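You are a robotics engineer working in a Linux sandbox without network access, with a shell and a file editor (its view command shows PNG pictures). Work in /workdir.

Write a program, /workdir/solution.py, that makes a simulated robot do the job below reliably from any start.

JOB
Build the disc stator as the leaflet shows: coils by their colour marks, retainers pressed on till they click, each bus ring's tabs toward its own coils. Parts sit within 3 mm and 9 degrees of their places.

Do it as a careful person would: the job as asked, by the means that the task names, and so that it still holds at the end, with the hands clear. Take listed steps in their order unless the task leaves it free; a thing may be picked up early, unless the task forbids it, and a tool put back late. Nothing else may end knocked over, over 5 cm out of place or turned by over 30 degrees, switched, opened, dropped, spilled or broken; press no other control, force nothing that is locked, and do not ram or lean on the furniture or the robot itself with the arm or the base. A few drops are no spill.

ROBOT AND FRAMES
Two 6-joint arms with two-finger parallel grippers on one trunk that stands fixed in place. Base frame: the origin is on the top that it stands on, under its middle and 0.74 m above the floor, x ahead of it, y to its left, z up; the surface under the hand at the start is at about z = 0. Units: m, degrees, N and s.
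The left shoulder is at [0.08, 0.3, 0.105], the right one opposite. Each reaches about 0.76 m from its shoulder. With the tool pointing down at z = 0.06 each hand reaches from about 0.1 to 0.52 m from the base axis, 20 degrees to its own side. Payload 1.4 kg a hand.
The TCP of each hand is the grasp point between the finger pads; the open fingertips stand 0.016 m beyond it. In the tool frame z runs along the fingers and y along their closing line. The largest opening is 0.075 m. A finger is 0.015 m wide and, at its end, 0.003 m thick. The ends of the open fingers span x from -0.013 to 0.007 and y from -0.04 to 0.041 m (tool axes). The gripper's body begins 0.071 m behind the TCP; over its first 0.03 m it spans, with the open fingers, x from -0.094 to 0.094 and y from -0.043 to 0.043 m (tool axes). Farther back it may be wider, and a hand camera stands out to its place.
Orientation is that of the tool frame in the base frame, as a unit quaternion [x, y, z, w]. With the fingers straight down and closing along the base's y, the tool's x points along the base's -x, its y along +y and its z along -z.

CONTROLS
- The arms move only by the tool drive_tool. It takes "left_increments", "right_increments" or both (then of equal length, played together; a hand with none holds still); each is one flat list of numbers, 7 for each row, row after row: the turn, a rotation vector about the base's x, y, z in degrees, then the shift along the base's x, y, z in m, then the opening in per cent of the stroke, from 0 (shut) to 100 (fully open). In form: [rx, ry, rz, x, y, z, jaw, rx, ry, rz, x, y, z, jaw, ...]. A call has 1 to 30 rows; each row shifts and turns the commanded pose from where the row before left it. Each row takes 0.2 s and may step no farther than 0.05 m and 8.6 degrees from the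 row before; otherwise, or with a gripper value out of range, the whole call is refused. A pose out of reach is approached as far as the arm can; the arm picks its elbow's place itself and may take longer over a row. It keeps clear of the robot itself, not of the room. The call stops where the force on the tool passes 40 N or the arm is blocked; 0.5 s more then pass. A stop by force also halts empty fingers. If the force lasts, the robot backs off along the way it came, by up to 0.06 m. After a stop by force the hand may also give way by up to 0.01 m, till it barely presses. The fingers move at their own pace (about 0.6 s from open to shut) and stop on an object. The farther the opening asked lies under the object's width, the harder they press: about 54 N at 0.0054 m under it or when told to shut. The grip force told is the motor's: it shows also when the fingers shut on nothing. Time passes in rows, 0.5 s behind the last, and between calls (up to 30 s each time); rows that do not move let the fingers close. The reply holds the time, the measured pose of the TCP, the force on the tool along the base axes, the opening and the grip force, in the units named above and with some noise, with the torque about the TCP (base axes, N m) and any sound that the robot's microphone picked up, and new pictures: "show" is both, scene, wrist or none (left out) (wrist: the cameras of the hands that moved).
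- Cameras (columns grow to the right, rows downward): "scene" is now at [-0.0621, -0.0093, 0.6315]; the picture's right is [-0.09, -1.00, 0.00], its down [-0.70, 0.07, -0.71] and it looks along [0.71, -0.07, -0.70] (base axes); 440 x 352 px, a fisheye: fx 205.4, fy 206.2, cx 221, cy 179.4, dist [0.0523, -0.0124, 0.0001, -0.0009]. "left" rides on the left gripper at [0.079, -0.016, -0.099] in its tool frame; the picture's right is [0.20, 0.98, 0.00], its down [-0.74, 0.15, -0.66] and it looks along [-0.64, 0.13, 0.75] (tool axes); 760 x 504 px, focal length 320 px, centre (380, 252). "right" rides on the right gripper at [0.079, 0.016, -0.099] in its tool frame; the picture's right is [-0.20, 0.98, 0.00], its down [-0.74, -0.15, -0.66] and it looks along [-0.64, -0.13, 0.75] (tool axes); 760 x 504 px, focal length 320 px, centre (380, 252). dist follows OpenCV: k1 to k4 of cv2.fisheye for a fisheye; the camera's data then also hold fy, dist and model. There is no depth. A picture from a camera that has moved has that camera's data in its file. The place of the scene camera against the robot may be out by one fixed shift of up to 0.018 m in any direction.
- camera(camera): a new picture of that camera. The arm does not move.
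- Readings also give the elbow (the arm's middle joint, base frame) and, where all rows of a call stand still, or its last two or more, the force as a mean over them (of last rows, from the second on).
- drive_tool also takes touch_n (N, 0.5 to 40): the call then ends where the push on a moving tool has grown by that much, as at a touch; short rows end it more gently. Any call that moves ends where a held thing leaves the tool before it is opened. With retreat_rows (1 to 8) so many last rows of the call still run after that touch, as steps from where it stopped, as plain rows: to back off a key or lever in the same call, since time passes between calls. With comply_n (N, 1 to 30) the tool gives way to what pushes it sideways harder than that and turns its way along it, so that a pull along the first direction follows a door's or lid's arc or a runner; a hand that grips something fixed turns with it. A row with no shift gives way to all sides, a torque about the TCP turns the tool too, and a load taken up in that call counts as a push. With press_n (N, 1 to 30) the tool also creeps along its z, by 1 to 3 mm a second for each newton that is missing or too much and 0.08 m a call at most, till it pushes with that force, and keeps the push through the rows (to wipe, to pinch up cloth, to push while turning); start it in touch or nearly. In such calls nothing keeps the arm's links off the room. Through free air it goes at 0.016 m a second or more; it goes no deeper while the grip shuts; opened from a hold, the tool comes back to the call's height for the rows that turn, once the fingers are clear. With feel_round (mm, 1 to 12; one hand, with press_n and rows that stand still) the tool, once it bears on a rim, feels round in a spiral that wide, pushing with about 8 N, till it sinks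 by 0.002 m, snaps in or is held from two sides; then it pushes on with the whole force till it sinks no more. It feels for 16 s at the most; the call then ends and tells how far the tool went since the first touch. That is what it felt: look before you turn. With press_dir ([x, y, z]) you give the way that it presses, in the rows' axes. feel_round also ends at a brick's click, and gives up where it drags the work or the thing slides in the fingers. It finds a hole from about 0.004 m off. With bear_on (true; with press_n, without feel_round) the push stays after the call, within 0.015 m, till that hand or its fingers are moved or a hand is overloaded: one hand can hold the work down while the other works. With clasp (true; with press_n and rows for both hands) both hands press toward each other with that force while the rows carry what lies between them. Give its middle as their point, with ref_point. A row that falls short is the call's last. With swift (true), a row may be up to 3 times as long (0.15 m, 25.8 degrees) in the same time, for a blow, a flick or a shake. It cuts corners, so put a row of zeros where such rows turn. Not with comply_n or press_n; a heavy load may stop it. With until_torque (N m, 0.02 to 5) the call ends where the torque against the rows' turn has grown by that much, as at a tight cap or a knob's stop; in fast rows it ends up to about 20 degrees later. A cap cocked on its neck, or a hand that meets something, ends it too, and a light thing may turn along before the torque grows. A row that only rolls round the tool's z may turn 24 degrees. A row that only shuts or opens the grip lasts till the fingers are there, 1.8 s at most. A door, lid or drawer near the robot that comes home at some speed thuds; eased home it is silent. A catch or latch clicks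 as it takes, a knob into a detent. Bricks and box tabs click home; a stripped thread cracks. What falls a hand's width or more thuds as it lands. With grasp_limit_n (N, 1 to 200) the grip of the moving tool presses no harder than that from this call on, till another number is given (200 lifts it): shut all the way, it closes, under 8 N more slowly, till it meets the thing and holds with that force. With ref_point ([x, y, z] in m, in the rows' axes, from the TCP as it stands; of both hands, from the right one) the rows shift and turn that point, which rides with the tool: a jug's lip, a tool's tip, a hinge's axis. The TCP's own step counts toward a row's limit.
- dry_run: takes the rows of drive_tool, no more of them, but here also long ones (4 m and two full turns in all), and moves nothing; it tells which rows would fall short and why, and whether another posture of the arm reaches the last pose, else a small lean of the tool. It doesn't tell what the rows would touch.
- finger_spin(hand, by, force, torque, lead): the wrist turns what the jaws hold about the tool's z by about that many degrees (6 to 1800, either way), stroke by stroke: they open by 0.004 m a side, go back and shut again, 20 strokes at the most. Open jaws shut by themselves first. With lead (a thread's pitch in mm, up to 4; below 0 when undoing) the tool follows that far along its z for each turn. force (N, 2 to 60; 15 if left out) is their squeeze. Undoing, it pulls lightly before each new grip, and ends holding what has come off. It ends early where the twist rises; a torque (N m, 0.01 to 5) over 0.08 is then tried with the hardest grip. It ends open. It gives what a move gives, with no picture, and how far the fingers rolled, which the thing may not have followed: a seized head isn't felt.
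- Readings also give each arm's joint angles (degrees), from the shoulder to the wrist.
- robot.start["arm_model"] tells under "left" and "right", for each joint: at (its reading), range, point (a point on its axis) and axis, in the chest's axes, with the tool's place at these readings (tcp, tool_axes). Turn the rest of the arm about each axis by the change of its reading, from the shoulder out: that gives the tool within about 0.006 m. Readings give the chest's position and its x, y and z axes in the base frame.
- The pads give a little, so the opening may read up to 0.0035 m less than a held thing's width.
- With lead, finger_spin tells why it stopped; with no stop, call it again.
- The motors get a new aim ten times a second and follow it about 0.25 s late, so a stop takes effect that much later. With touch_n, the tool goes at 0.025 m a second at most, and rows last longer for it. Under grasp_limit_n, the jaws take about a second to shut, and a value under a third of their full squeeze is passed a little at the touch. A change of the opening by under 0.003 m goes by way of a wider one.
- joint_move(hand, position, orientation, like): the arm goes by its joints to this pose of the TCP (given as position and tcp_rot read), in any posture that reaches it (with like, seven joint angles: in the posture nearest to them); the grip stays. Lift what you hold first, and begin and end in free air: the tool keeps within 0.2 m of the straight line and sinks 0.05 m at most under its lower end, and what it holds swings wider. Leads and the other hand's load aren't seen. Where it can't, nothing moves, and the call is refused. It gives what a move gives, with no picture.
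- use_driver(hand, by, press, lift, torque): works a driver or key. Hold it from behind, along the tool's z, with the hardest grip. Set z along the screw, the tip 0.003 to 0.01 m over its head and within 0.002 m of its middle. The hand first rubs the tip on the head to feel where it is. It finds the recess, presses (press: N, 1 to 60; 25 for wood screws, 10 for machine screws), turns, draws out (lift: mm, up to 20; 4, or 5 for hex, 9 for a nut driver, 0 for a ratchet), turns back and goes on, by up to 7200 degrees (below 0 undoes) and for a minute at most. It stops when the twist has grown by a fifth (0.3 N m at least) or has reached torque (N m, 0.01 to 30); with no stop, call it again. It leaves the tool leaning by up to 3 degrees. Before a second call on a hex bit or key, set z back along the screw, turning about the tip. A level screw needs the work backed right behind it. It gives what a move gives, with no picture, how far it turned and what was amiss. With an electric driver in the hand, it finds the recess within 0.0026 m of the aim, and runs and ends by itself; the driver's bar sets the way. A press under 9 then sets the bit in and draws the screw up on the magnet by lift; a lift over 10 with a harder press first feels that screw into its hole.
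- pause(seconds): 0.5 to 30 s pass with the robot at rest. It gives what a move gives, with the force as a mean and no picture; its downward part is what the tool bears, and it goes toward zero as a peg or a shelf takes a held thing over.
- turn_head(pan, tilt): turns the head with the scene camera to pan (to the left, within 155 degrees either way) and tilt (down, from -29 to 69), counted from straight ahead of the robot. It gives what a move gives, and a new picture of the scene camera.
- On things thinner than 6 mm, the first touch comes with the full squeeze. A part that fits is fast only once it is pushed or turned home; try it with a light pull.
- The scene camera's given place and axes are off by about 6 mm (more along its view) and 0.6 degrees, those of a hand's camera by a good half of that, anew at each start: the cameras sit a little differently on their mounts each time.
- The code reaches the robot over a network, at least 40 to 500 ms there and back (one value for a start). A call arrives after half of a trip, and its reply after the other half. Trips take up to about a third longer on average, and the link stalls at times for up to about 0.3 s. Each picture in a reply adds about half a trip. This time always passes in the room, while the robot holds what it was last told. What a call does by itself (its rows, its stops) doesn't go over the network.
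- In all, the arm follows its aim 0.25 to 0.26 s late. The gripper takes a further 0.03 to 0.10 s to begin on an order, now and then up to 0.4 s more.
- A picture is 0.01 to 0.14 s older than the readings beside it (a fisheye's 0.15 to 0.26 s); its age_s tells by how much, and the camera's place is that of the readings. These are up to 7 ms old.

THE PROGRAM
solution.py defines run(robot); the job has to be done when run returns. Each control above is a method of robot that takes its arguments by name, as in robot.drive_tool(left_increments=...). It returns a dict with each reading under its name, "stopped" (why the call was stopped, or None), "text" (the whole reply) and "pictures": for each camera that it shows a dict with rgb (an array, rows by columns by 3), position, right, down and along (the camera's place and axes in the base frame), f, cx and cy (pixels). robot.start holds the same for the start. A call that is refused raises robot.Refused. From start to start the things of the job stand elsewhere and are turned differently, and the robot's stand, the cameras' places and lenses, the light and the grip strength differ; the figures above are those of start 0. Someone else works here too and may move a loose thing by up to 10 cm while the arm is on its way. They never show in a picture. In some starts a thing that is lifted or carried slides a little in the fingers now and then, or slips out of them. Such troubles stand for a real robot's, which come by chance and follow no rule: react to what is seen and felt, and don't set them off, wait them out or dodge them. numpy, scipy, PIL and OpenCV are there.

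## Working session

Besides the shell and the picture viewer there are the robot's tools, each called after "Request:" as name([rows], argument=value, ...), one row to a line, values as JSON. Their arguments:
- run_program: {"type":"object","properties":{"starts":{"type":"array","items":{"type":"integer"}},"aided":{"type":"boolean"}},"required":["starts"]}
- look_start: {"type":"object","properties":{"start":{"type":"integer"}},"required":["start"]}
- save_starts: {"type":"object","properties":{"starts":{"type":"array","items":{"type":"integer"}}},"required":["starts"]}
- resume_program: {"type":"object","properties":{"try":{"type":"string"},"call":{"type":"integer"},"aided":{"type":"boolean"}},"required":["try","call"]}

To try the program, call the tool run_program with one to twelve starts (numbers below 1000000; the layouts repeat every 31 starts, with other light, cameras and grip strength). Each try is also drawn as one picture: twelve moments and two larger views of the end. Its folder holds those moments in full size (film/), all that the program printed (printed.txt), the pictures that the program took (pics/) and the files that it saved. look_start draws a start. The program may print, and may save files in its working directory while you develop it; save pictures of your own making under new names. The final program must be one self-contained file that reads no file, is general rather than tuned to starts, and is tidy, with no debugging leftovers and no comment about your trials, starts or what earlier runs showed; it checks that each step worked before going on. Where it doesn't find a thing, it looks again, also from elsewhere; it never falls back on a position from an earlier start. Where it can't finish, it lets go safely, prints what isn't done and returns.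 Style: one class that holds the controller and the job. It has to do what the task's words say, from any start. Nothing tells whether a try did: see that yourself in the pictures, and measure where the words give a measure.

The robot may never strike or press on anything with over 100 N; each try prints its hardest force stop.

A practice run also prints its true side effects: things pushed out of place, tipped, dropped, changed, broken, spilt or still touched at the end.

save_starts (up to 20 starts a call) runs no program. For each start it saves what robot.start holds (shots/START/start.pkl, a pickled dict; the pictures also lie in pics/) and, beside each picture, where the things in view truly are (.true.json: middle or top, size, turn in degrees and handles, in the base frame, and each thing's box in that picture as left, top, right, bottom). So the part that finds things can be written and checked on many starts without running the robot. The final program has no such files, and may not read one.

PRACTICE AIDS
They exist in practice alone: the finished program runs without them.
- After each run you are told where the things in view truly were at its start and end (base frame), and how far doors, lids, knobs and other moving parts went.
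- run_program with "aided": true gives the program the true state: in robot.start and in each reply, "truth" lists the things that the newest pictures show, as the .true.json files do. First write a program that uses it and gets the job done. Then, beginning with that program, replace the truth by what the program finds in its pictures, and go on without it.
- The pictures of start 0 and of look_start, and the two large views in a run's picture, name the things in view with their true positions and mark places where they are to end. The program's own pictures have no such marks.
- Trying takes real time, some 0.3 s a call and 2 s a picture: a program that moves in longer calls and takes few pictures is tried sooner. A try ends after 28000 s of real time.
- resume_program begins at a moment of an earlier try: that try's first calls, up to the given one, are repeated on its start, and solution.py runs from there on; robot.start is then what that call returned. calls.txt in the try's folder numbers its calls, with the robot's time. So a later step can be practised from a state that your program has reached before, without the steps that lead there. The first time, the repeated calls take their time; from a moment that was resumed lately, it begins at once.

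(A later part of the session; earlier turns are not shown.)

View /workdir/view/a.png

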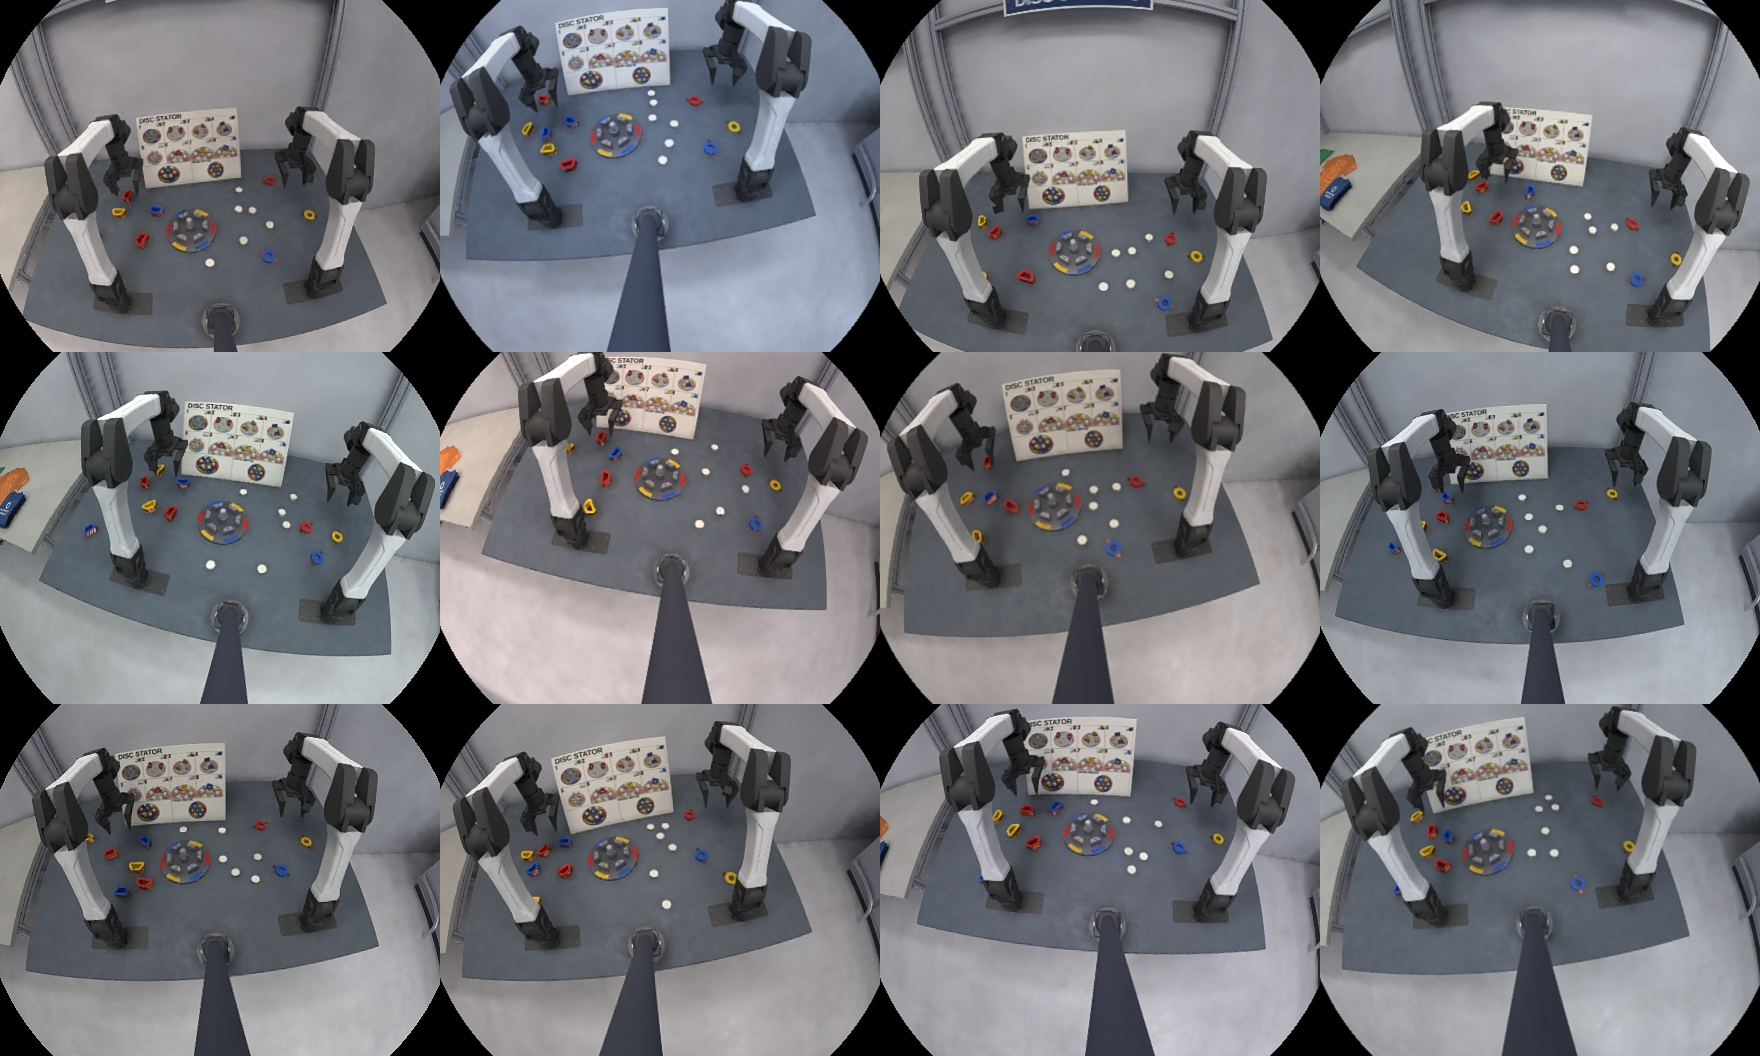

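```bash
cd /workdir; cat > dev/base.py <<'E'
import numpy as np, pickle, time
from scipy.spatial.transform import Rotation as Rot
from PIL import Image
DOWN=np.array([[-1.,0,0],[0,1,0],[0,0,-1]])
def ori(yaw=0,pitch=0,roll=0):
    return Rot.from_euler('z',yaw,degrees=True).as_matrix()@Rot.from_euler('y',-pitch,degrees=True).as_matrix()@Rot.from_euler('x',roll,degrees=True).as_matrix()@DOWN
class X:
    def __init__(s,robot):
        s.r=robot; s.last=robot.start; s.log=[]
        s.cmd={h:[np.array(s.last[h+'_position']),Rot.from_quat(s.last[h+'_tcp_rot']).as_matrix()] for h in('left','right')}
        s.jaw={'left':100,'right':100}
    def pose(s,h):
        return np.array(s.last[h+'_position']),Rot.from_quat(s.last[h+'_tcp_rot']).as_matrix()
    def go(s,h,p,R=None,jaw=None,step=0.03,still=1,**kw):
        p0,R0=s.cmd[h]
        if R is None: R=R0
        if jaw is not None: s.jaw[h]=jaw
        p=np.array(p,float)
        rv=Rot.from_matrix(R@R0.T).as_rotvec(degrees=True)
        n=max(1,int(np.ceil(max(np.linalg.norm(p-p0)/step,np.linalg.norm(rv)/8))))
        rows=[list(rv/n)+list((p-p0)/n)+[s.jaw[h]]]*n+[[0]*6+[s.jaw[h]]]*still
        while rows:
            s.last=s.r.drive_tool(**{h+'_increments':[float(v) for r in rows[:30] for v in r]},**kw); rows=rows[30:]
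        s.cmd[h]=[p,R]
        q,Q=s.pose(h)
        print(h,'t',s.last['time'],'cmd',p.round(4),'err mm',((q-p)*1000).round(1),'rot err',Rot.from_matrix(Q@R.T).as_rotvec(degrees=True).round(2),'F',s.last[h+'_ft_force'],'w',s.last[h+'_grip_width'],s.last['stopped'])
        return s.last
    def snap(s,cam,tag=''):
        r=s.r.camera(camera=cam)
        d={k:v for k,v in r.items()}
        for k,v in s.last.items():
            if k not in d: d[k]=v
        d['tag']=tag; d['cam']=cam
        s.log.append(d)
        return r
    def save(s):
        pickle.dump(s.log,open('log.pkl','wb'))
E
cat dev/base.py > solution.py; cat >> solution.py <<'E'
def run(robot):
    x=X(robot)
    x.go('right',[0.35,-0.1,0.22],ori(0,0)); 
    x.go('right',[0.40,0.0,0.24],ori(10,50)); r=x.snap('right'); print(r['text']); print(r.keys())
    x.go('right',[0.45,0.0,0.28],ori(10,70)); x.snap('right')
    x.go('right',[0.48,0.08,0.28],ori(10,70)); x.snap('right')
    x.go('right',[0.50,-0.05,0.26],ori(10,70)); x.snap('right')
    x.go('right',[0.48,0.0,0.20],ori(10,70)); x.snap('right')
    x.go('right',[0.35,-0.3,0.2],ori(0,0)); x.snap('right')
    x.go('left',[0.40,0.22,0.24],ori(0,30))
    x.go('left',[0.48,0.16,0.26],ori(-10,70)); x.snap('left')
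    x.go('left',[0.48,0.16,0.20],ori(-10,70)); x.snap('left')
    x.go('left',[0.36,0.10,0.16],ori(0,0)); x.snap('left')
    x.go('left',[0.33,0.10,0.12],ori(0,0)); x.snap('left')
    x.go('left',[0.33,0.10,0.12],ori(0,-20)); x.snap('left')
    x.go('left',[0.30,0.08,0.10],ori(0,0)); x.snap('left')
    x.go('left',[0.30,0.08,0.10],ori(-60,0)); x.snap('left')
    x.go('left',[0.30,0.08,0.10],ori(60,0)); x.snap('left')
    x.go('left',[0.30,0.25,0.10],ori(0,0)); x.snap('left')
    x.go('left',[0.30,0.25,0.06],ori(0,0)); x.snap('left')
    x.go('right',[0.35,-0.37,0.06],ori(0,0)); x.snap('right')
    x.go('right',[0.33,-0.2,0.05],ori(0,0)); x.snap('right')
    x.go('right',[0.33,-0.2,0.05],ori(0,0),jaw=0,still=5); x.snap('right')
    x.snap('scene')
    x.save()
E
```

```text
(no output)
```

Request:
run_program(starts=[0], aided=true)

```text
start 0: the program ran to its end; ended at 48 s after 41 calls; force stops 0; side effects: none; picture: runs/004_start0/film.png
truly, at the start (base frame, m): red coil middle [0.279, 0.255, 0.016], turned -112.0 degrees; blue coil middle [0.295, 0.453, 0.016], turned -147.0 degrees; blue coil middle [0.404, 0.217, 0.016], turned -14.0 degrees; red coil middle [0.487, 0.355, 0.016], turned -97.0 degrees; yellow coil middle [0.399, 0.371, 0.016], turned -2.0 degrees; red bus ring middle [0.536, -0.26, 0.004], turned 101.0 degrees; yellow bus ring middle [0.337, -0.374, 0.004], turned 71.0 degrees; blue bus ring middle [0.193, -0.174, 0.004], turned -128.0 degrees; coil retainer middle [0.187, 0.02, 0.006], turned 146.0 degrees; coil retainer middle [0.394, -0.1, 0.006], turned -157.0 degrees; coil retainer middle [0.26, -0.099, 0.006], turned 152.0 degrees; coil retainer middle [0.383, -0.152, 0.006], turned -175.0 degrees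; coil retainer middle [0.491, -0.116, 0.006], turned -172.0 degrees; coil retainer middle [0.312, -0.204, 0.006], turned -123.0 degrees; stator yoke middle [0.32, 0.08, 0.034], turned -90.0 degrees; leaflet middle [0.648, 0.08, 0.133], turned -86.0 degrees
truly, at the end (base frame, m): red coil middle [0.279, 0.255, 0.016], turned -112.0 degrees; yellow coil middle [0.148, 0.343, 0.016], turned 110.0 degrees; blue coil middle [0.295, 0.453, 0.016], turned -147.0 degrees; blue coil middle [0.404, 0.217, 0.016], turned -14.0 degrees; red coil middle [0.487, 0.355, 0.016], turned -97.0 degrees; yellow coil middle [0.399, 0.371, 0.016], turned -2.0 degrees; red bus ring middle [0.536, -0.26, 0.004], turned 101.0 degrees; yellow bus ring middle [0.337, -0.374, 0.004], turned 71.0 degrees; blue bus ring middle [0.193, -0.174, 0.004], turned -128.0 degrees; coil retainer middle [0.187, 0.02, 0.006], turned 146.0 degrees; coil retainer middle [0.394, -0.1, 0.006], turned -157.0 degrees; coil retainer middle [0.26, -0.099, 0.006], turned 152.0 degrees; coil retainer middle [0.383, -0.152, 0.006], turned -175.0 degrees; coil retainer middle [0.312, -0.204, 0.006], turned -123.0 degrees; stator yoke middle [0.32, 0.08, 0.034], turned -90.0 degrees; leaflet middle [0.648, 0.08, 0.133], turned -86.0 degrees
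n
dict_keys(['stopped', 'text', 'taken', 'truth', 'pictures'])
right t 5.4 cmd [0.45 0.   0.28] err mm [  30.  -131.4  -63.2] rot err [0.37 0.07 0.07] F [0.8, 1.2, 0.9] w 0.0748 None
right t 7.3 cmd [0.48 0.08 0.28] err mm [  30.8 -129.8  -60.7] rot err [ 0.25 -0.52  0.51] F [-0.9, -1.0, -1.0] w 0.0748 None
right t 9.5 cmd [ 0.5  -0.05  0.26] err mm [  31.9 -132.5  -62.5] rot err [ 0.39  0.23 -0.19] F [1.3, -0.4, 0.9] w 0.0748 None
right t 11.3 cmd [0.48 0.   0.2 ] err mm [  31.4 -131.   -60. ] rot err [-0.04 -0.13  0.47] F [0.2, 0.0, 0.9] w 0.0748 None
right t 14.7 cmd [ 0.35 -0.3   0.2 ] err mm [  30.6 -131.5  -59. ] rot err [ 0.11 -0.57 -0.46] F [-1.6, 0.3, -0.8] w 0.0748 None
left t 16.9 cmd [0.4  0.22 0.24] err mm [ 0.1  0.3 -3. ] rot err [ 0.15  0.45 -0.55] F [0.8, -1.1, 0.7] w 0.0749 None
left t 19.1 cmd [0.48 0.16 0.26] err mm [ 1.2  1.  -4.1] rot err [-0.05  0.45  0.13] F [1.6, -0.5, 1.4] w 0.0749 None
left t 20.7 cmd [0.48 0.16 0.2 ] err mm [ 0.4 -0.2 -0.2] rot err [-0.2   0.21 -0.09] F [-0.7, 1.3, 1.2] w 0.0749 None
left t 23.6 cmd [0.36 0.1  0.16] err mm [5.5 6.5 1.1] rot err [ 0.  -3.9 -0.8] F [-1.9, 1.0, -0.5] w 0.0749 None
left t 25.2 cmd [0.33 0.1  0.12] err mm [4.4 5.6 0.8] rot err [ 0.23 -3.44 -0.92] F [1.6, -1.2, 0.8] w 0.0749 None
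left t 26.9 cmd [0.33 0.1  0.12] err mm [ 3.8  4.6 -0.9] rot err [ -0.49 -11.05  -0.15] F [-2.6, 1.6, -0.7] w 0.0749 None
left t 28.7 cmd [0.3  0.08 0.1 ] err mm [ 3.2  4.  -0.9] rot err [ -0.69 -10.67  -0.69] F [1.4, -0.8, 0.9] w 0.0749 None
left t 31.6 cmd [0.3  0.08 0.1 ] err mm [ 5.8  3.5 -0.5] rot err [-9.54 -5.5  -0.19] F [0.6, 0.2, 0.5] w 0.0749 None
left t 35.8 cmd [0.3  0.08 0.1 ] err mm [5.8 3.2 0.2] rot err [ 8.99 -5.94 -0.79] F [0.2, 0.0, -0.4] w 0.0749 None
left t 38.6 cmd [0.3  0.25 0.1 ] err mm [ 2.7  2.5 -0.5] rot err [  0.   -10.78   0.  ] F [0.2, -0.6, -0.2] w 0.0749 None
left t 40.2 cmd [0.3  0.25 0.06] err mm [ 2.8  2.5 -0.4] rot err [ -0.34 -10.67  -0.23] F [-0.5, -0.8, 0.2] w 0.0749 None
right t 42.6 cmd [ 0.35 -0.37  0.06] err mm [  31.  -125.4  -47. ] rot err [ 0.57  0.   -0.57] F [3.0, 9.9, 27.0] w 0.0742 None
right t 45.0 cmd [ 0.33 -0.2   0.05] err mm [  56.1 -253.7  -17.3] rot err [-33.05  -2.21   8.96] F [-0.7, -3.1, 6.3] w 0.0744 stopped in row 7 (right hand): the arm was blocked (hand on something outside); the commanded pose is now the measured one
right t 47.6 cmd [ 0.33 -0.2   0.05] err mm [  54.9 -239.4  -27.5] rot err [-27.91  -2.66   7.99] F [-0.1, -0.3, 0.3] w 0.0001 None
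```

```bash
cd /workdir; ls runs/004_start0 runs/004_start0/pics runs/004_start0/film; head -40 runs/004_start0/printed.txt; cat runs/004_start0/calls.txt | cut -c1-250
```

```text
runs/004_start0:
calls.txt
film
film.png
log.pkl
pics
printed.txt
solution.py

runs/004_start0/film:
00_0s.png
01_6s.png
02_11s.png
03_17s.png
04_24s.png
05_29s.png
06_29s.png
07_36s.png
08_43s.png
09_48s.png
10_48s.png
11_48s.png

runs/004_start0/pics:
000_left.json
000_left.png
000_right.json
000_right.png
000_scene.json
000_scene.png
003_right.json
003_right.png
006_right.json
006_right.png
008_right.json
008_right.png
010_right.json
010_right.png
013_right.json
013_right.png
015_right.json
015_right.png
019_left.json
019_left.png
021_left.json
021_left.png
024_left.json
024_left.png
026_left.json
026_left.png
028_left.json
028_left.png
031_left.json
031_left.png
033_left.json
033_left.png
036_left.json
036_left.png
038_left.json
038_left.png
040_left.json
040_left.png
043_right.json
043_right.png
045_right.json
045_right.png
047_right.json
047_right.png
049_scene.json
049_scene.png
right t 1.2 cmd [ 0.35 -0.1   0.22] err mm [  31.2 -132.   -62. ] rot err [0.34 0.   0.  ] F [0.4, -0.3, -0.4] w 0.0748 None
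right t 3.6 cmd [0.4  0.   0.24] err mm [  30.2 -131.2  -61.5] rot err [ 0.49  0.41 -0.26] F [1.3, 0.3, 0.7] w 0.0748 None
taken
dict_keys(['stopped', 'text', 'taken', 'truth', 'pictures'])
right t 5.4 cmd [0.45 0.   0.28] err mm [  30.  -131.4  -63.2] rot err [0.37 0.07 0.07] F [0.8, 1.2, 0.9] w 0.0748 None
right t 7.3 cmd [0.48 0.08 0.28] err mm [  30.8 -129.8  -60.7] rot err [ 0.25 -0.52  0.51] F [-0.9, -1.0, -1.0] w 0.0748 None
right t 9.5 cmd [ 0.5  -0.05  0.26] err mm [  31.9 -132.5  -62.5] rot err [ 0.39  0.23 -0.19] F [1.3, -0.4, 0.9] w 0.0748 None
right t 11.3 cmd [0.48 0.   0.2 ] err mm [  31.4 -131.   -60. ] rot err [-0.04 -0.13  0.47] F [0.2, 0.0, 0.9] w 0.0748 None
right t 14.7 cmd [ 0.35 -0.3   0.2 ] err mm [  30.6 -131.5  -59. ] rot err [ 0.11 -0.57 -0.46] F [-1.6, 0.3, -0.8] w 0.0748 None
left t 16.9 cmd [0.4  0.22 0.24] err mm [ 0.1  0.3 -3. ] rot err [ 0.15  0.45 -0.55] F [0.8, -1.1, 0.7] w 0.0749 None
left t 19.1 cmd [0.48 0.16 0.26] err mm [ 1.2  1.  -4.1] rot err [-0.05  0.45  0.13] F [1.6, -0.5, 1.4] w 0.0749 None
left t 20.7 cmd [0.48 0.16 0.2 ] err mm [ 0.4 -0.2 -0.2] rot err [-0.2   0.21 -0.09] F [-0.7, 1.3, 1.2] w 0.0749 None
left t 23.6 cmd [0.36 0.1  0.16] err mm [5.5 6.5 1.1] rot err [ 0.  -3.9 -0.8] F [-1.9, 1.0, -0.5] w 0.0749 None
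left t 25.2 cmd [0.33 0.1  0.12] err mm [4.4 5.6 0.8] rot err [ 0.23 -3.44 -0.92] F [1.6, -1.2, 0.8] w 0.0749 None
left t 26.9 cmd [0.33 0.1  0.12] err mm [ 3.8  4.6 -0.9] rot err [ -0.49 -11.05  -0.15] F [-2.6, 1.6, -0.7] w 0.0749 None
left t 28.7 cmd [0.3  0.08 0.1 ] err mm [ 3.2  4.  -0.9] rot err [ -0.69 -10.67  -0.69] F [1.4, -0.8, 0.9] w 0.0749 None
left t 31.6 cmd [0.3  0.08 0.1 ] err mm [ 5.8  3.5 -0.5] rot err [-9.54 -5.5  -0.19] F [0.6, 0.2, 0.5] w 0.0749 None
left t 35.8 cmd [0.3  0.08 0.1 ] err mm [5.8 3.2 0.2] rot err [ 8.99 -5.94 -0.79] F [0.2, 0.0, -0.4] w 0.0749 None
left t 38.6 cmd [0.3  0.25 0.1 ] err mm [ 2.7  2.5 -0.5] rot err [  0.   -10.78   0.  ] F [0.2, -0.6, -0.2] w 0.0749 None
left t 40.2 cmd [0.3  0.25 0.06] err mm [ 2.8  2.5 -0.4] rot err [ -0.34 -10.67  -0.23] F [-0.5, -0.8, 0.2] w 0.0749 None
right t 42.6 cmd [ 0.35 -0.37  0.06] err mm [  31.  -125.4  -47. ] rot err [ 0.57  0.   -0.57] F [3.0, 9.9, 27.0] w 0.0742 None
right t 45.0 cmd [ 0.33 -0.2   0.05] err mm [  56.1 -253.7  -17.3] rot err [-33.05  -2.21   8.96] F [-0.7, -3.1, 6.3] w 0.0744 stopped in row 7 (right hand): the arm was blocked (hand on something outside); the commanded pose is now the measured one
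right t 47.6 cmd [ 0.33 -0.2   0.05] err mm [  54.9 -239.4  -27.5] rot err [-27.91  -2.66   7.99] F [-0.1, -0.3, 0.3] w 0.0001 None
1 1.2 s drive_tool
2 3.6 s drive_tool
3 3.8 s camera
4 5.4 s drive_tool
5 5.6 s camera
6 7.3 s drive_tool
7 7.5 s camera
8 9.5 s drive_tool
9 9.7 s camera
10 11.3 s drive_tool
11 11.5 s camera
12 14.7 s drive_tool
13 14.9 s camera
14 16.9 s drive_tool
15 19.1 s drive_tool
16 19.3 s camera
17 20.7 s drive_tool
18 20.9 s camera
19 23.6 s drive_tool
20 23.8 s camera
21 25.2 s drive_tool
22 25.4 s camera
23 26.9 s drive_tool
24 27.1 s camera
25 28.7 s drive_tool
26 29.0 s camera
27 31.6 s drive_tool
28 31.8 s camera
29 35.8 s drive_tool
30 36.0 s camera
31 38.6 s drive_tool
32 38.8 s camera
33 40.2 s drive_tool
34 40.4 s camera
35 42.6 s drive_tool
36 42.8 s camera
37 45.0 s drive_tool
38 45.2 s camera
39 47.6 s drive_tool
40 47.8 s camera
41 48.1 s camera
```

View /workdir/runs/004_start0/film.png

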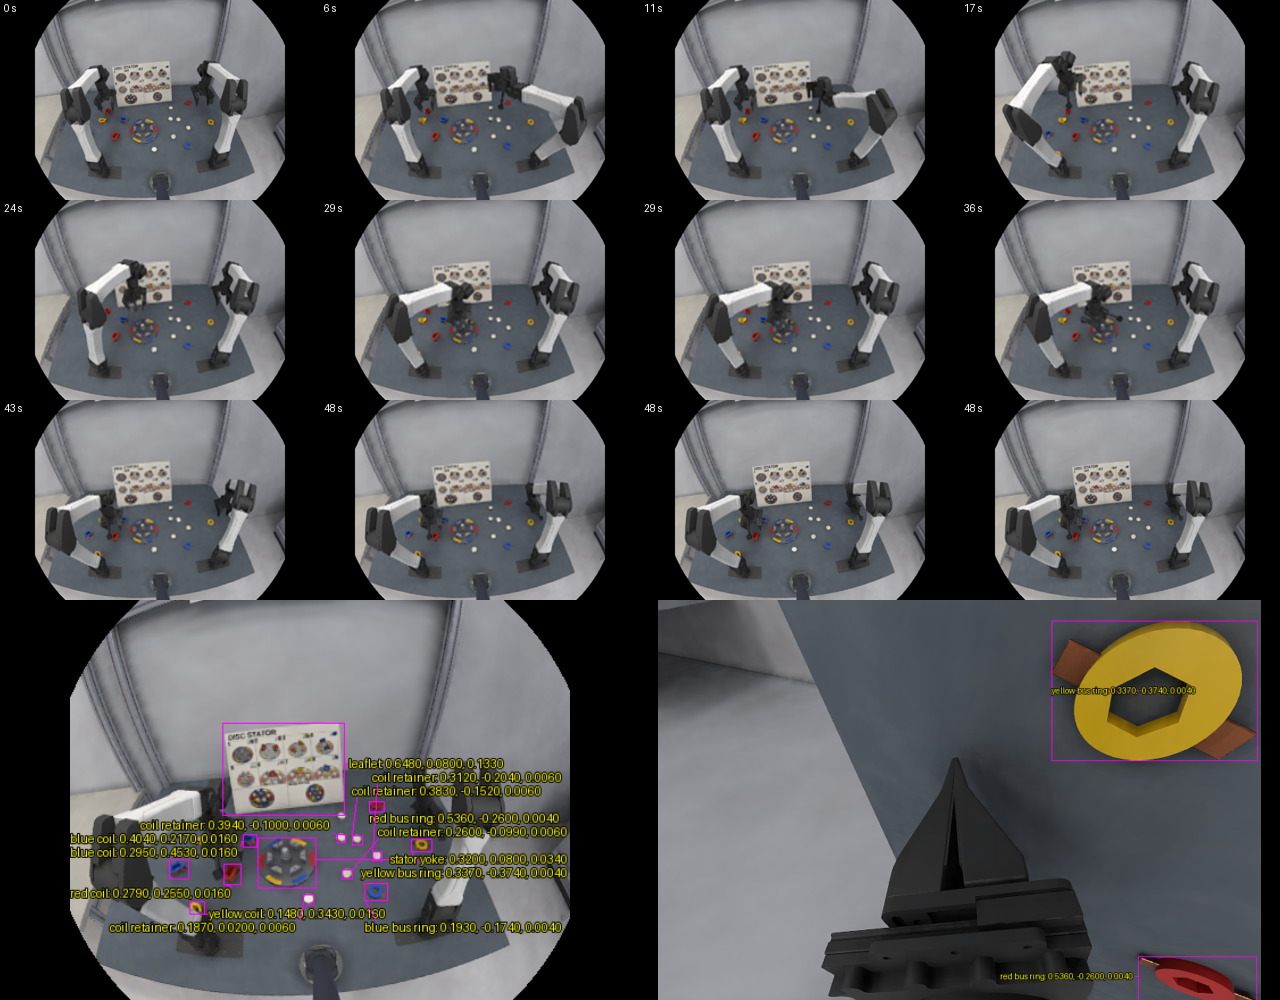

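```bash
cd /workdir; cat > dev/mont.py <<'E'
import sys
from PIL import Image
def mont(files,out,cols=2,scale=1.0,rot=False):
    ims=[Image.open(f).convert('RGB') if isinstance(f,str) else Image.fromarray(f) for f in files]
    if rot: ims=[i.rotate(180) for i in ims]
    w=int(max(i.width for i in ims)*scale);h=int(max(i.height for i in ims)*scale)
    W=Image.new('RGB',(w*cols,h*((len(ims)+cols-1)//cols)))
    for k,i in enumerate(ims): W.paste(i.resize((int(i.width*scale),int(i.height*scale)),Image.LANCZOS),(w*(k%cols),h*(k//cols)))
    W.save(out)
if __name__=='__main__':
    mont(sys.argv[5:],sys.argv[1],int(sys.argv[2]),float(sys.argv[3]),int(sys.argv[4]))
E
P=runs/004_start0/pics; python3 dev/mont.py view/a.png 2 1 1 $P/006_right.png $P/008_right.png $P/019_left.png $P/021_left.png;  python3 dev/mont.py view/b.png 2 1 1 $P/024_left.png $P/026_left.png $P/031_left.png $P/033_left.png $P/038_left.png $P/040_left.png
```

```text
(no output)
```

View /workdir/view/a.png

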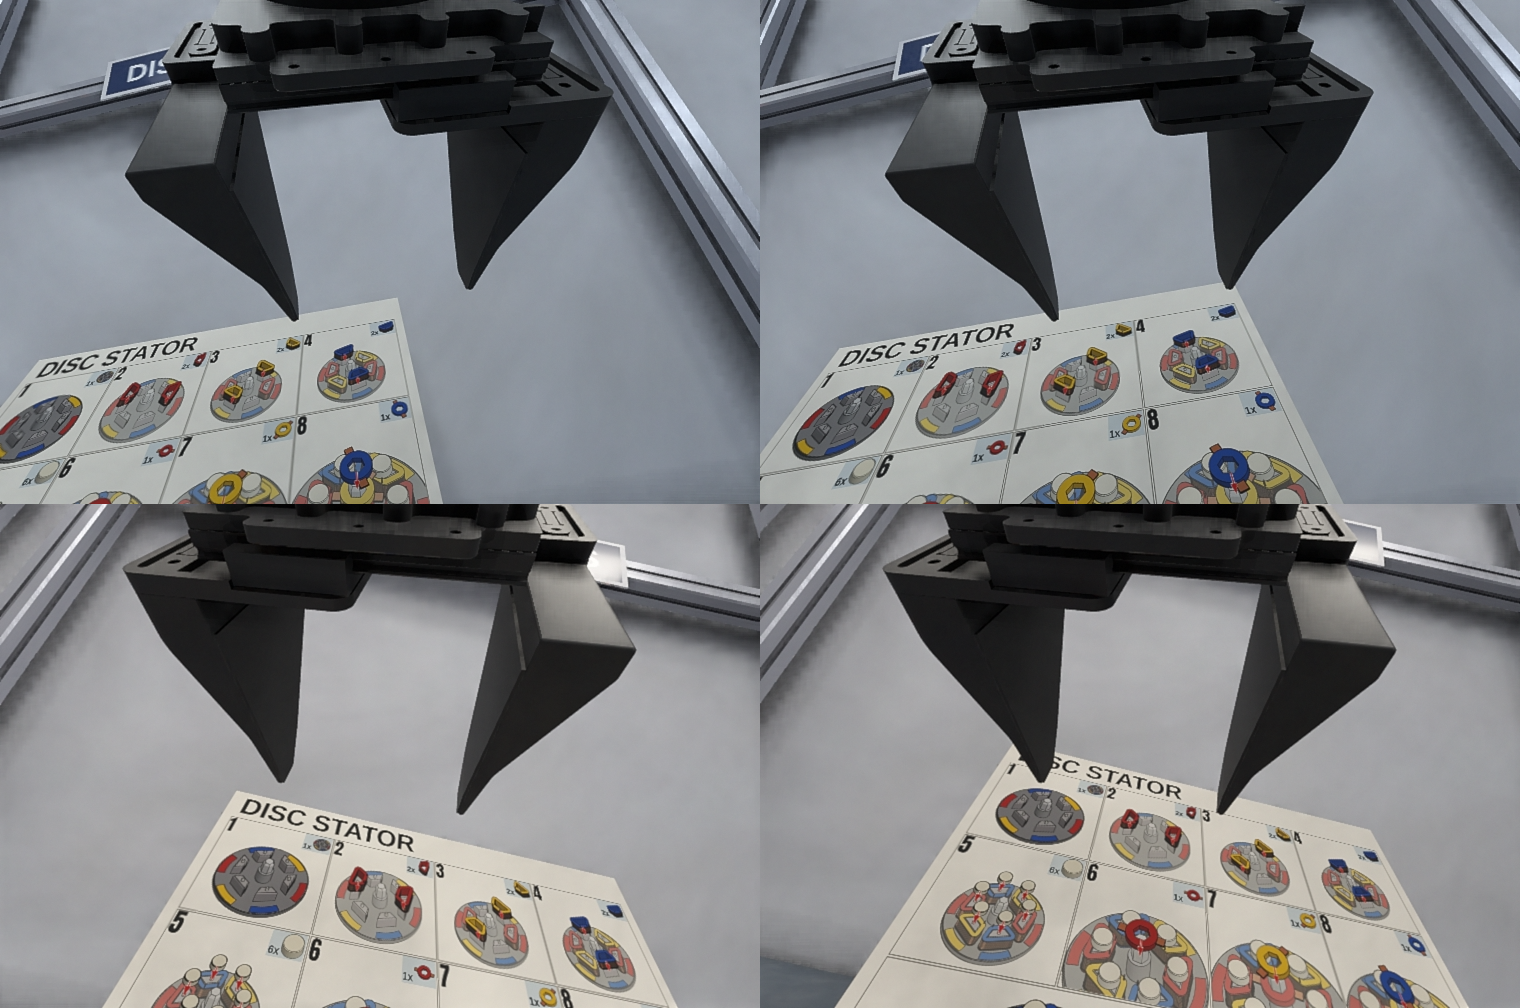

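View /workdir/view/b.png

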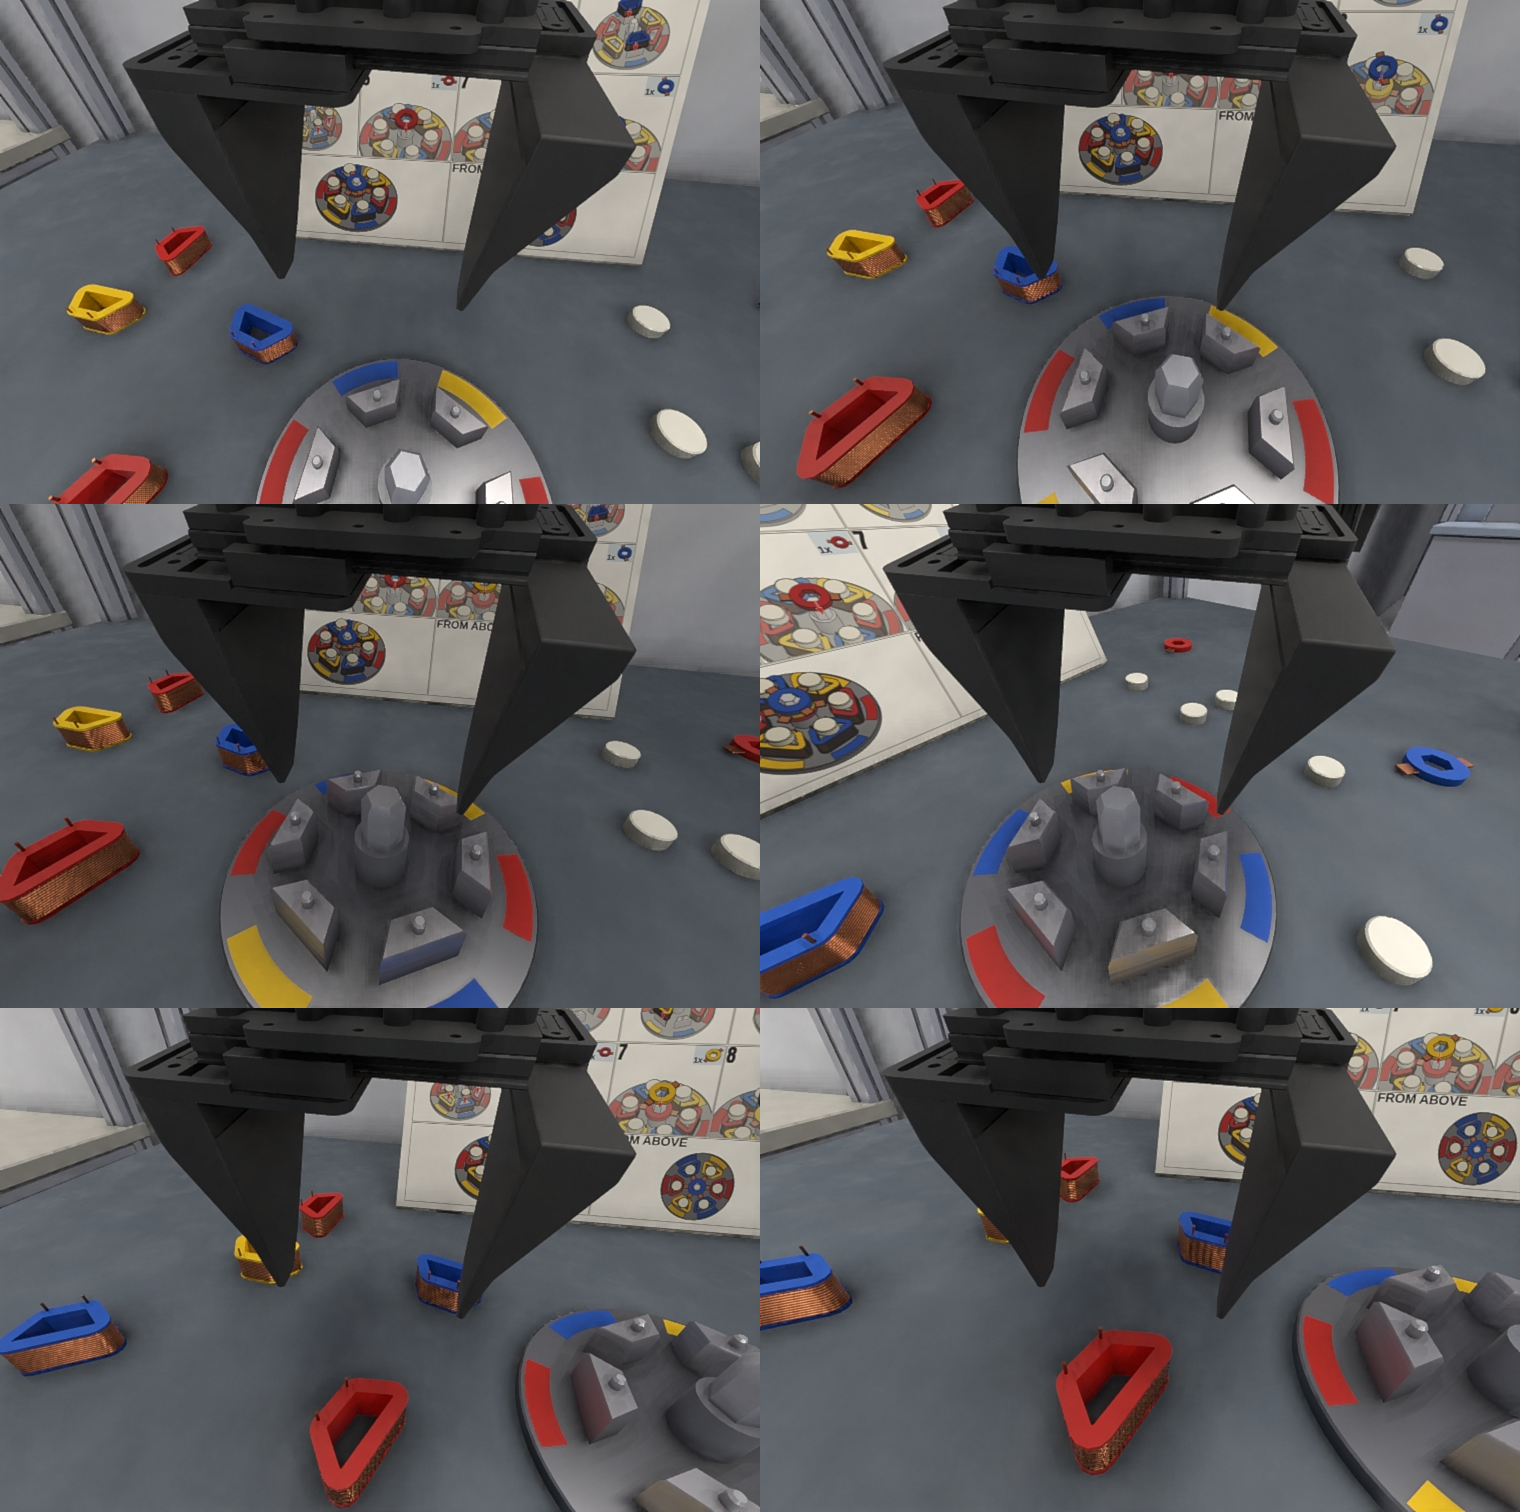

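```bash
cd /workdir; cat > dev/base.py <<'E'
import numpy as np, pickle, time
from scipy.spatial.transform import Rotation as Rot
from PIL import Image
DOWN=np.array([[-1.,0,0],[0,1,0],[0,0,-1]])
def ori(yaw=0,pitch=0,roll=0):
    return Rot.from_euler('z',yaw,degrees=True).as_matrix()@Rot.from_euler('y',-pitch,degrees=True).as_matrix()@Rot.from_euler('x',roll,degrees=True).as_matrix()@DOWN
def rotv(v):
    return Rot.from_rotvec(v).as_matrix()
class Kin:
    def __init__(s,start,h):
        m=start['arm_model'][h]; k=[0,1,3,4,5,6]; s.k=k
        c=np.array(start['chest position'])
        s.q0=np.radians(np.array(m['at'])[k]); s.rng=np.radians(np.array(m['range'])[k])
        s.pt=np.array(m['point'])[k]+c; s.ax=np.array(m['axis'])[k]; s.ax/=np.linalg.norm(s.ax,axis=1)[:,None]
        s.p=np.array(m['tcp'])+c; s.R=Rot.from_matrix(np.array(m['tool_axes']).T).as_matrix()
    def fk(s,q,jac=False):
        R=np.eye(3);t=np.zeros(3);A=[];P=[]
        for i in range(6):
            A.append(R@s.ax[i]);P.append(R@s.pt[i]+t)
            r=rotv(s.ax[i]*(q[i]-s.q0[i])); t=R@(s.pt[i]-r@s.pt[i])+t; R=R@r
        p=R@s.p+t; Q=R@s.R
        if not jac: return p,Q
        A=np.array(A);P=np.array(P)
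        return p,Q,np.vstack([np.cross(A,p-P).T,A.T]),P
    def ik(s,p,R,q=None):
        q=s.q0.copy() if q is None else q.copy()
        for it in range(60):
            a,Q,J,_=s.fk(q,True)
            e=np.r_[p-a,0.2*Rot.from_matrix(R@Q.T).as_rotvec()]; J=J.copy();J[3:]*=0.2
            if np.linalg.norm(e)<1e-5: break
            d=np.linalg.solve(J.T@J+1e-5*np.eye(6),J.T@e); q+=d*min(1,0.4/np.abs(d).max())
        mg=np.degrees(np.minimum(q-s.rng[:,0],s.rng[:,1]-q))
        return q,(mg.min() if np.linalg.norm(e)<1e-3 else -99)
class X:
    def __init__(s,robot):
        s.r=robot; s.last=robot.start; s.log=[]
        s.cmd={h:[np.array(s.last[h+'_position']),Rot.from_quat(s.last[h+'_tcp_rot']).as_matrix()] for h in('left','right')}
        s.jaw={'left':100,'right':100}
        s.kin={h:Kin(robot.start,h) for h in s.jaw} if 'arm_model' in robot.start else None
    def pose(s,h):
        return np.array(s.last[h+'_position']),Rot.from_quat(s.last[h+'_tcp_rot']).as_matrix()
    def q(s,h):
        return np.radians(np.array(s.last[h+'_joint angles'])[[0,1,3,4,5,6]])
    def go(s,h,p,R=None,jaw=None,step=0.03,still=1,**kw):
        p0,R0=s.cmd[h]
        if R is None: R=R0
        if jaw is not None: s.jaw[h]=jaw
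        p=np.array(p,float)
        rv=Rot.from_matrix(R@R0.T).as_rotvec(degrees=True)
        n=max(1,int(np.ceil(max(np.linalg.norm(p-p0)/step,np.linalg.norm(rv)/8))))
        q=s.q(h)
        for i in range(1,n+1):
            q,mg=s.kin[h].ik(p0+(p-p0)*i/n,rotv(np.radians(rv)*i/n)@R0,q)
            if mg<1.5:
                print('SKIP',h,p,i,n,np.degrees(q).round(),mg); return None
        rows=[list(rv/n)+list((p-p0)/n)+[s.jaw[h]]]*n+[[0]*6+[s.jaw[h]]]*still
        while rows:
            s.last=s.r.drive_tool(**{h+'_increments':[float(v) for r in rows[:30] for v in r]},**kw); rows=rows[30:]
        s.cmd[h]=[p,R]
        q,Q=s.pose(h)
        print(h,'t',s.last['time'],'cmd',p.round(4),'err mm',((q-p)*1000).round(1),'rot err',Rot.from_matrix(Q@R.T).as_rotvec(degrees=True).round(2),'F',s.last[h+'_ft_force'],'w',s.last[h+'_grip_width'],s.last['stopped'])
        if s.last['stopped'] or np.linalg.norm(q-p)>0.008:
            print(s.last['text']); s.cmd[h]=[q,Q]
        return s.last
    def snap(s,cam,tag=''):
        r=s.r.camera(camera=cam)
        d={k:v for k,v in r.items()}
        for k,v in s.last.items():
            if k not in d: d[k]=v
        d['tag']=tag; d['cam']=cam; d['cmd']=s.cmd.get(cam)
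        s.log.append(d)
        return r
    def gs(s,h,p,R=None,tag='',**kw):
        if s.go(h,p,R,**kw): s.snap(h,tag)
    def save(s):
        pickle.dump(s.log,open('log.pkl','wb'))
E
cat > dev/reach.py <<'E'
from base import *
d=pickle.load(open('../shots/0/start.pkl','rb'))
K=Kin(d,'left')
L=pickle.load(open('../runs/004_start0/log.pkl','rb'))
for l in L[::3]:
    h=l['cam']
    if h=='scene': continue
    k=Kin(d,h); p,Q=k.fk(np.radians(np.array(l[h+'_joint angles'])[[0,1,3,4,5,6]]))
    print(h,((p-l[h+'_position'])*1000).round(1),Rot.from_matrix(Q@Rot.from_quat(l[h+'_tcp_rot']).as_matrix().T).as_rotvec(degrees=True).round(2))
print('max z / margin tool-down versus radius of the roll axis')
for r in np.arange(0.10,0.62,0.03):
    o=[]
    for z in [0.01,0.03,0.06,0.09,0.12,0.15,0.18]:
        q,mg=K.ik(np.array([0.06+r-0.044,0.3,z]),ori(0)); o.append(round(mg))
    print(round(r,2),o,np.degrees(K.ik(np.array([0.06+r-0.044,0.3,0.02]),ori(0))[0]).round())
E
cd dev; python3 reach.py
```

```text
right [ 0.2 -0.3 -0.1] [ 0.06 -0.02  0.05]
right [ 0.1  0.  -0.5] [-0.11  0.02  0.02]
left [0.2 0.1 0.1] [-0.11 -0.05  0.02]
left [ 0.3 -0.5 -0. ] [-0.1   0.05 -0.04]
left [-0.1  0.1 -0.2] [-0.02 -0.04 -0.03]
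left [ 0.4 -0.3  0.4] [ 0.03 -0.05 -0.02]
right [ 0.3 -0.6  0.1] [-0.05 -0.06 -0.11]
max z / margin tool-down versus radius of the roll axis
0.1 [19, 20, 13, 6, 0, -6, -11] [ -0. -39. 154.  65.  90.  -0.]
0.13 [22, 26, 18, 11, 5, -2, -8] [ -0. -30. 151.  59.  90.  -0.]
0.16 [27, 30, 22, 15, 8, 2, -5] [ -0. -21. 146.  55.  90.  -0.]
0.19 [32, 33, 25, 18, 11, 4, -2] [ -0. -13. 141.  52.  90.  -0.]
0.22 [38, 34, 27, 19, 13, 6, -1] [ -0.  -6. 135.  51.  90.  -0.]
0.25 [40, 35, 28, 20, 14, 7, 0] [ -0.   0. 129.  51.  90.  -0.]
0.28 [39, 34, 27, 21, 14, 7, 0] [ -0.   7. 122.  51.  90.  -0.]
0.31 [38, 33, 27, 20, 13, 6, -1] [ -0.  13. 115.  52.  90.  -0.]
0.34 [36, 32, 25, 18, 12, 5, -3] [ -0.  19. 107.  54.  90.  -0.]
0.37 [33, 29, 23, 16, 9, 2, -5] [-0. 25. 98. 57. 90. -0.]
0.4 [30, 26, 20, 13, 6, -2, -10] [-0. 31. 88. 60. 90. -0.]
0.43 [26, 22, 15, 9, 1, -8, -24] [-0. 38. 78. 64. 90. -0.]
0.46 [20, 16, 10, 2, -8, -99, -99] [-0. 46. 65. 70. 90. -0.]
0.49 [13, 8, -1, -99, -99, -99, -99] [-0. 56. 47. 78. 90. -0.]
0.52 [-99, -99, -99, -99, -99, -99, -99] [ -0.  83.  -7. 104.  90.  -0.]
0.55 [-99, -99, -99, -99, -99, -99, -99] [-0. 65. 31. 83. 90. -0.]
0.58 [-99, -99, -99, -99, -99, -99, -99] [-0. 67. 29. 84. 90. -0.]
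0.61 [-99, -99, -99, -99, -99, -99, -99] [-0. 69. 27. 84. 90. -0.]
```

```bash
cd /workdir; cat dev/base.py > solution.py; cat >> solution.py <<'E'
def run(robot):
    x=X(robot)
    x.go('right',[0.40,-0.15,0.15],ori(0,20))
    for p,R in [([0.52,0.0,0.26],ori(10,65)),([0.55,-0.03,0.30],ori(10,65)),([0.55,0.06,0.30],ori(10,65)),([0.50,0.06,0.22],ori(10,75)),([0.50,-0.02,0.22],ori(10,75)),([0.49,-0.02,0.16],ori(10,80))]:
        x.gs('right',p,R,'leaf')
    x.go('right',[0.40,-0.15,0.15],ori(0,20))
    x.go('right',[0.35,-0.3,0.12],ori(0,0))
    x.go('left',[0.40,0.22,0.15],ori(0,20))
    for p,R in [([0.52,0.18,0.28],ori(-10,65)),([0.55,0.20,0.30],ori(-10,65)),([0.51,0.20,0.23],ori(-10,75)),([0.51,0.12,0.23],ori(-10,75)),([0.49,0.17,0.16],ori(-10,80))]:
        x.gs('left',p,R,'leaf')
    x.go('left',[0.40,0.2,0.14],ori(0,10))
    Y=np.array([0.32,0.08,0])
    def at(c,yaw,d,z,pitch=0):
        return np.r_[c[0]+d*np.cos(np.radians(yaw)),c[1]+d*np.sin(np.radians(yaw)),z],ori(yaw,pitch)
    for yaw in [0,-30,-60,-90,-120,-150,-90,-30,30,60]:
        for d,z in [(0.0,0.10),(-0.05,0.09)]:
            x.gs('left',*at(Y,yaw,d,z),'yoke')
    x.go('left',[0.28,0.2,0.1],ori(0))
    C=[0.279,0.255]
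    for yaw in [60,20,-20,-60,-100]:
        for d,z in [(0.0,0.058),(-0.04,0.06)]:
            x.gs('left',*at(C,yaw,d,z),'coil')
    x.go('left',[0.3,0.3,0.1],ori(-30))
    x.go('left',[0.3,0.35,0.1],ori(0))
    C=[0.337,-0.374]
    for yaw in [0,-50,-100,-30,50,100]:
        for d,z in [(0.0,0.04)]:
            x.gs('right',*at(C,yaw,d,z),'ring')
    x.go('right',[0.33,-0.3,0.08],ori(30))
    C=[0.312,-0.204]
    for yaw in [60,0,-60]:
        for d,z in [(0.0,0.04)]:
            x.gs('right',*at(C,yaw,d,z),'ret')
    x.go('right',[0.3,-0.1,0.1],ori(40))
    for yaw in [40,90,140,90,30,-30]:
        for d,z in [(-0.02,0.10)]:
            x.gs('right',*at(Y,yaw,d,z),'yoke')
    x.save()
E
```

```text
(no output)
```

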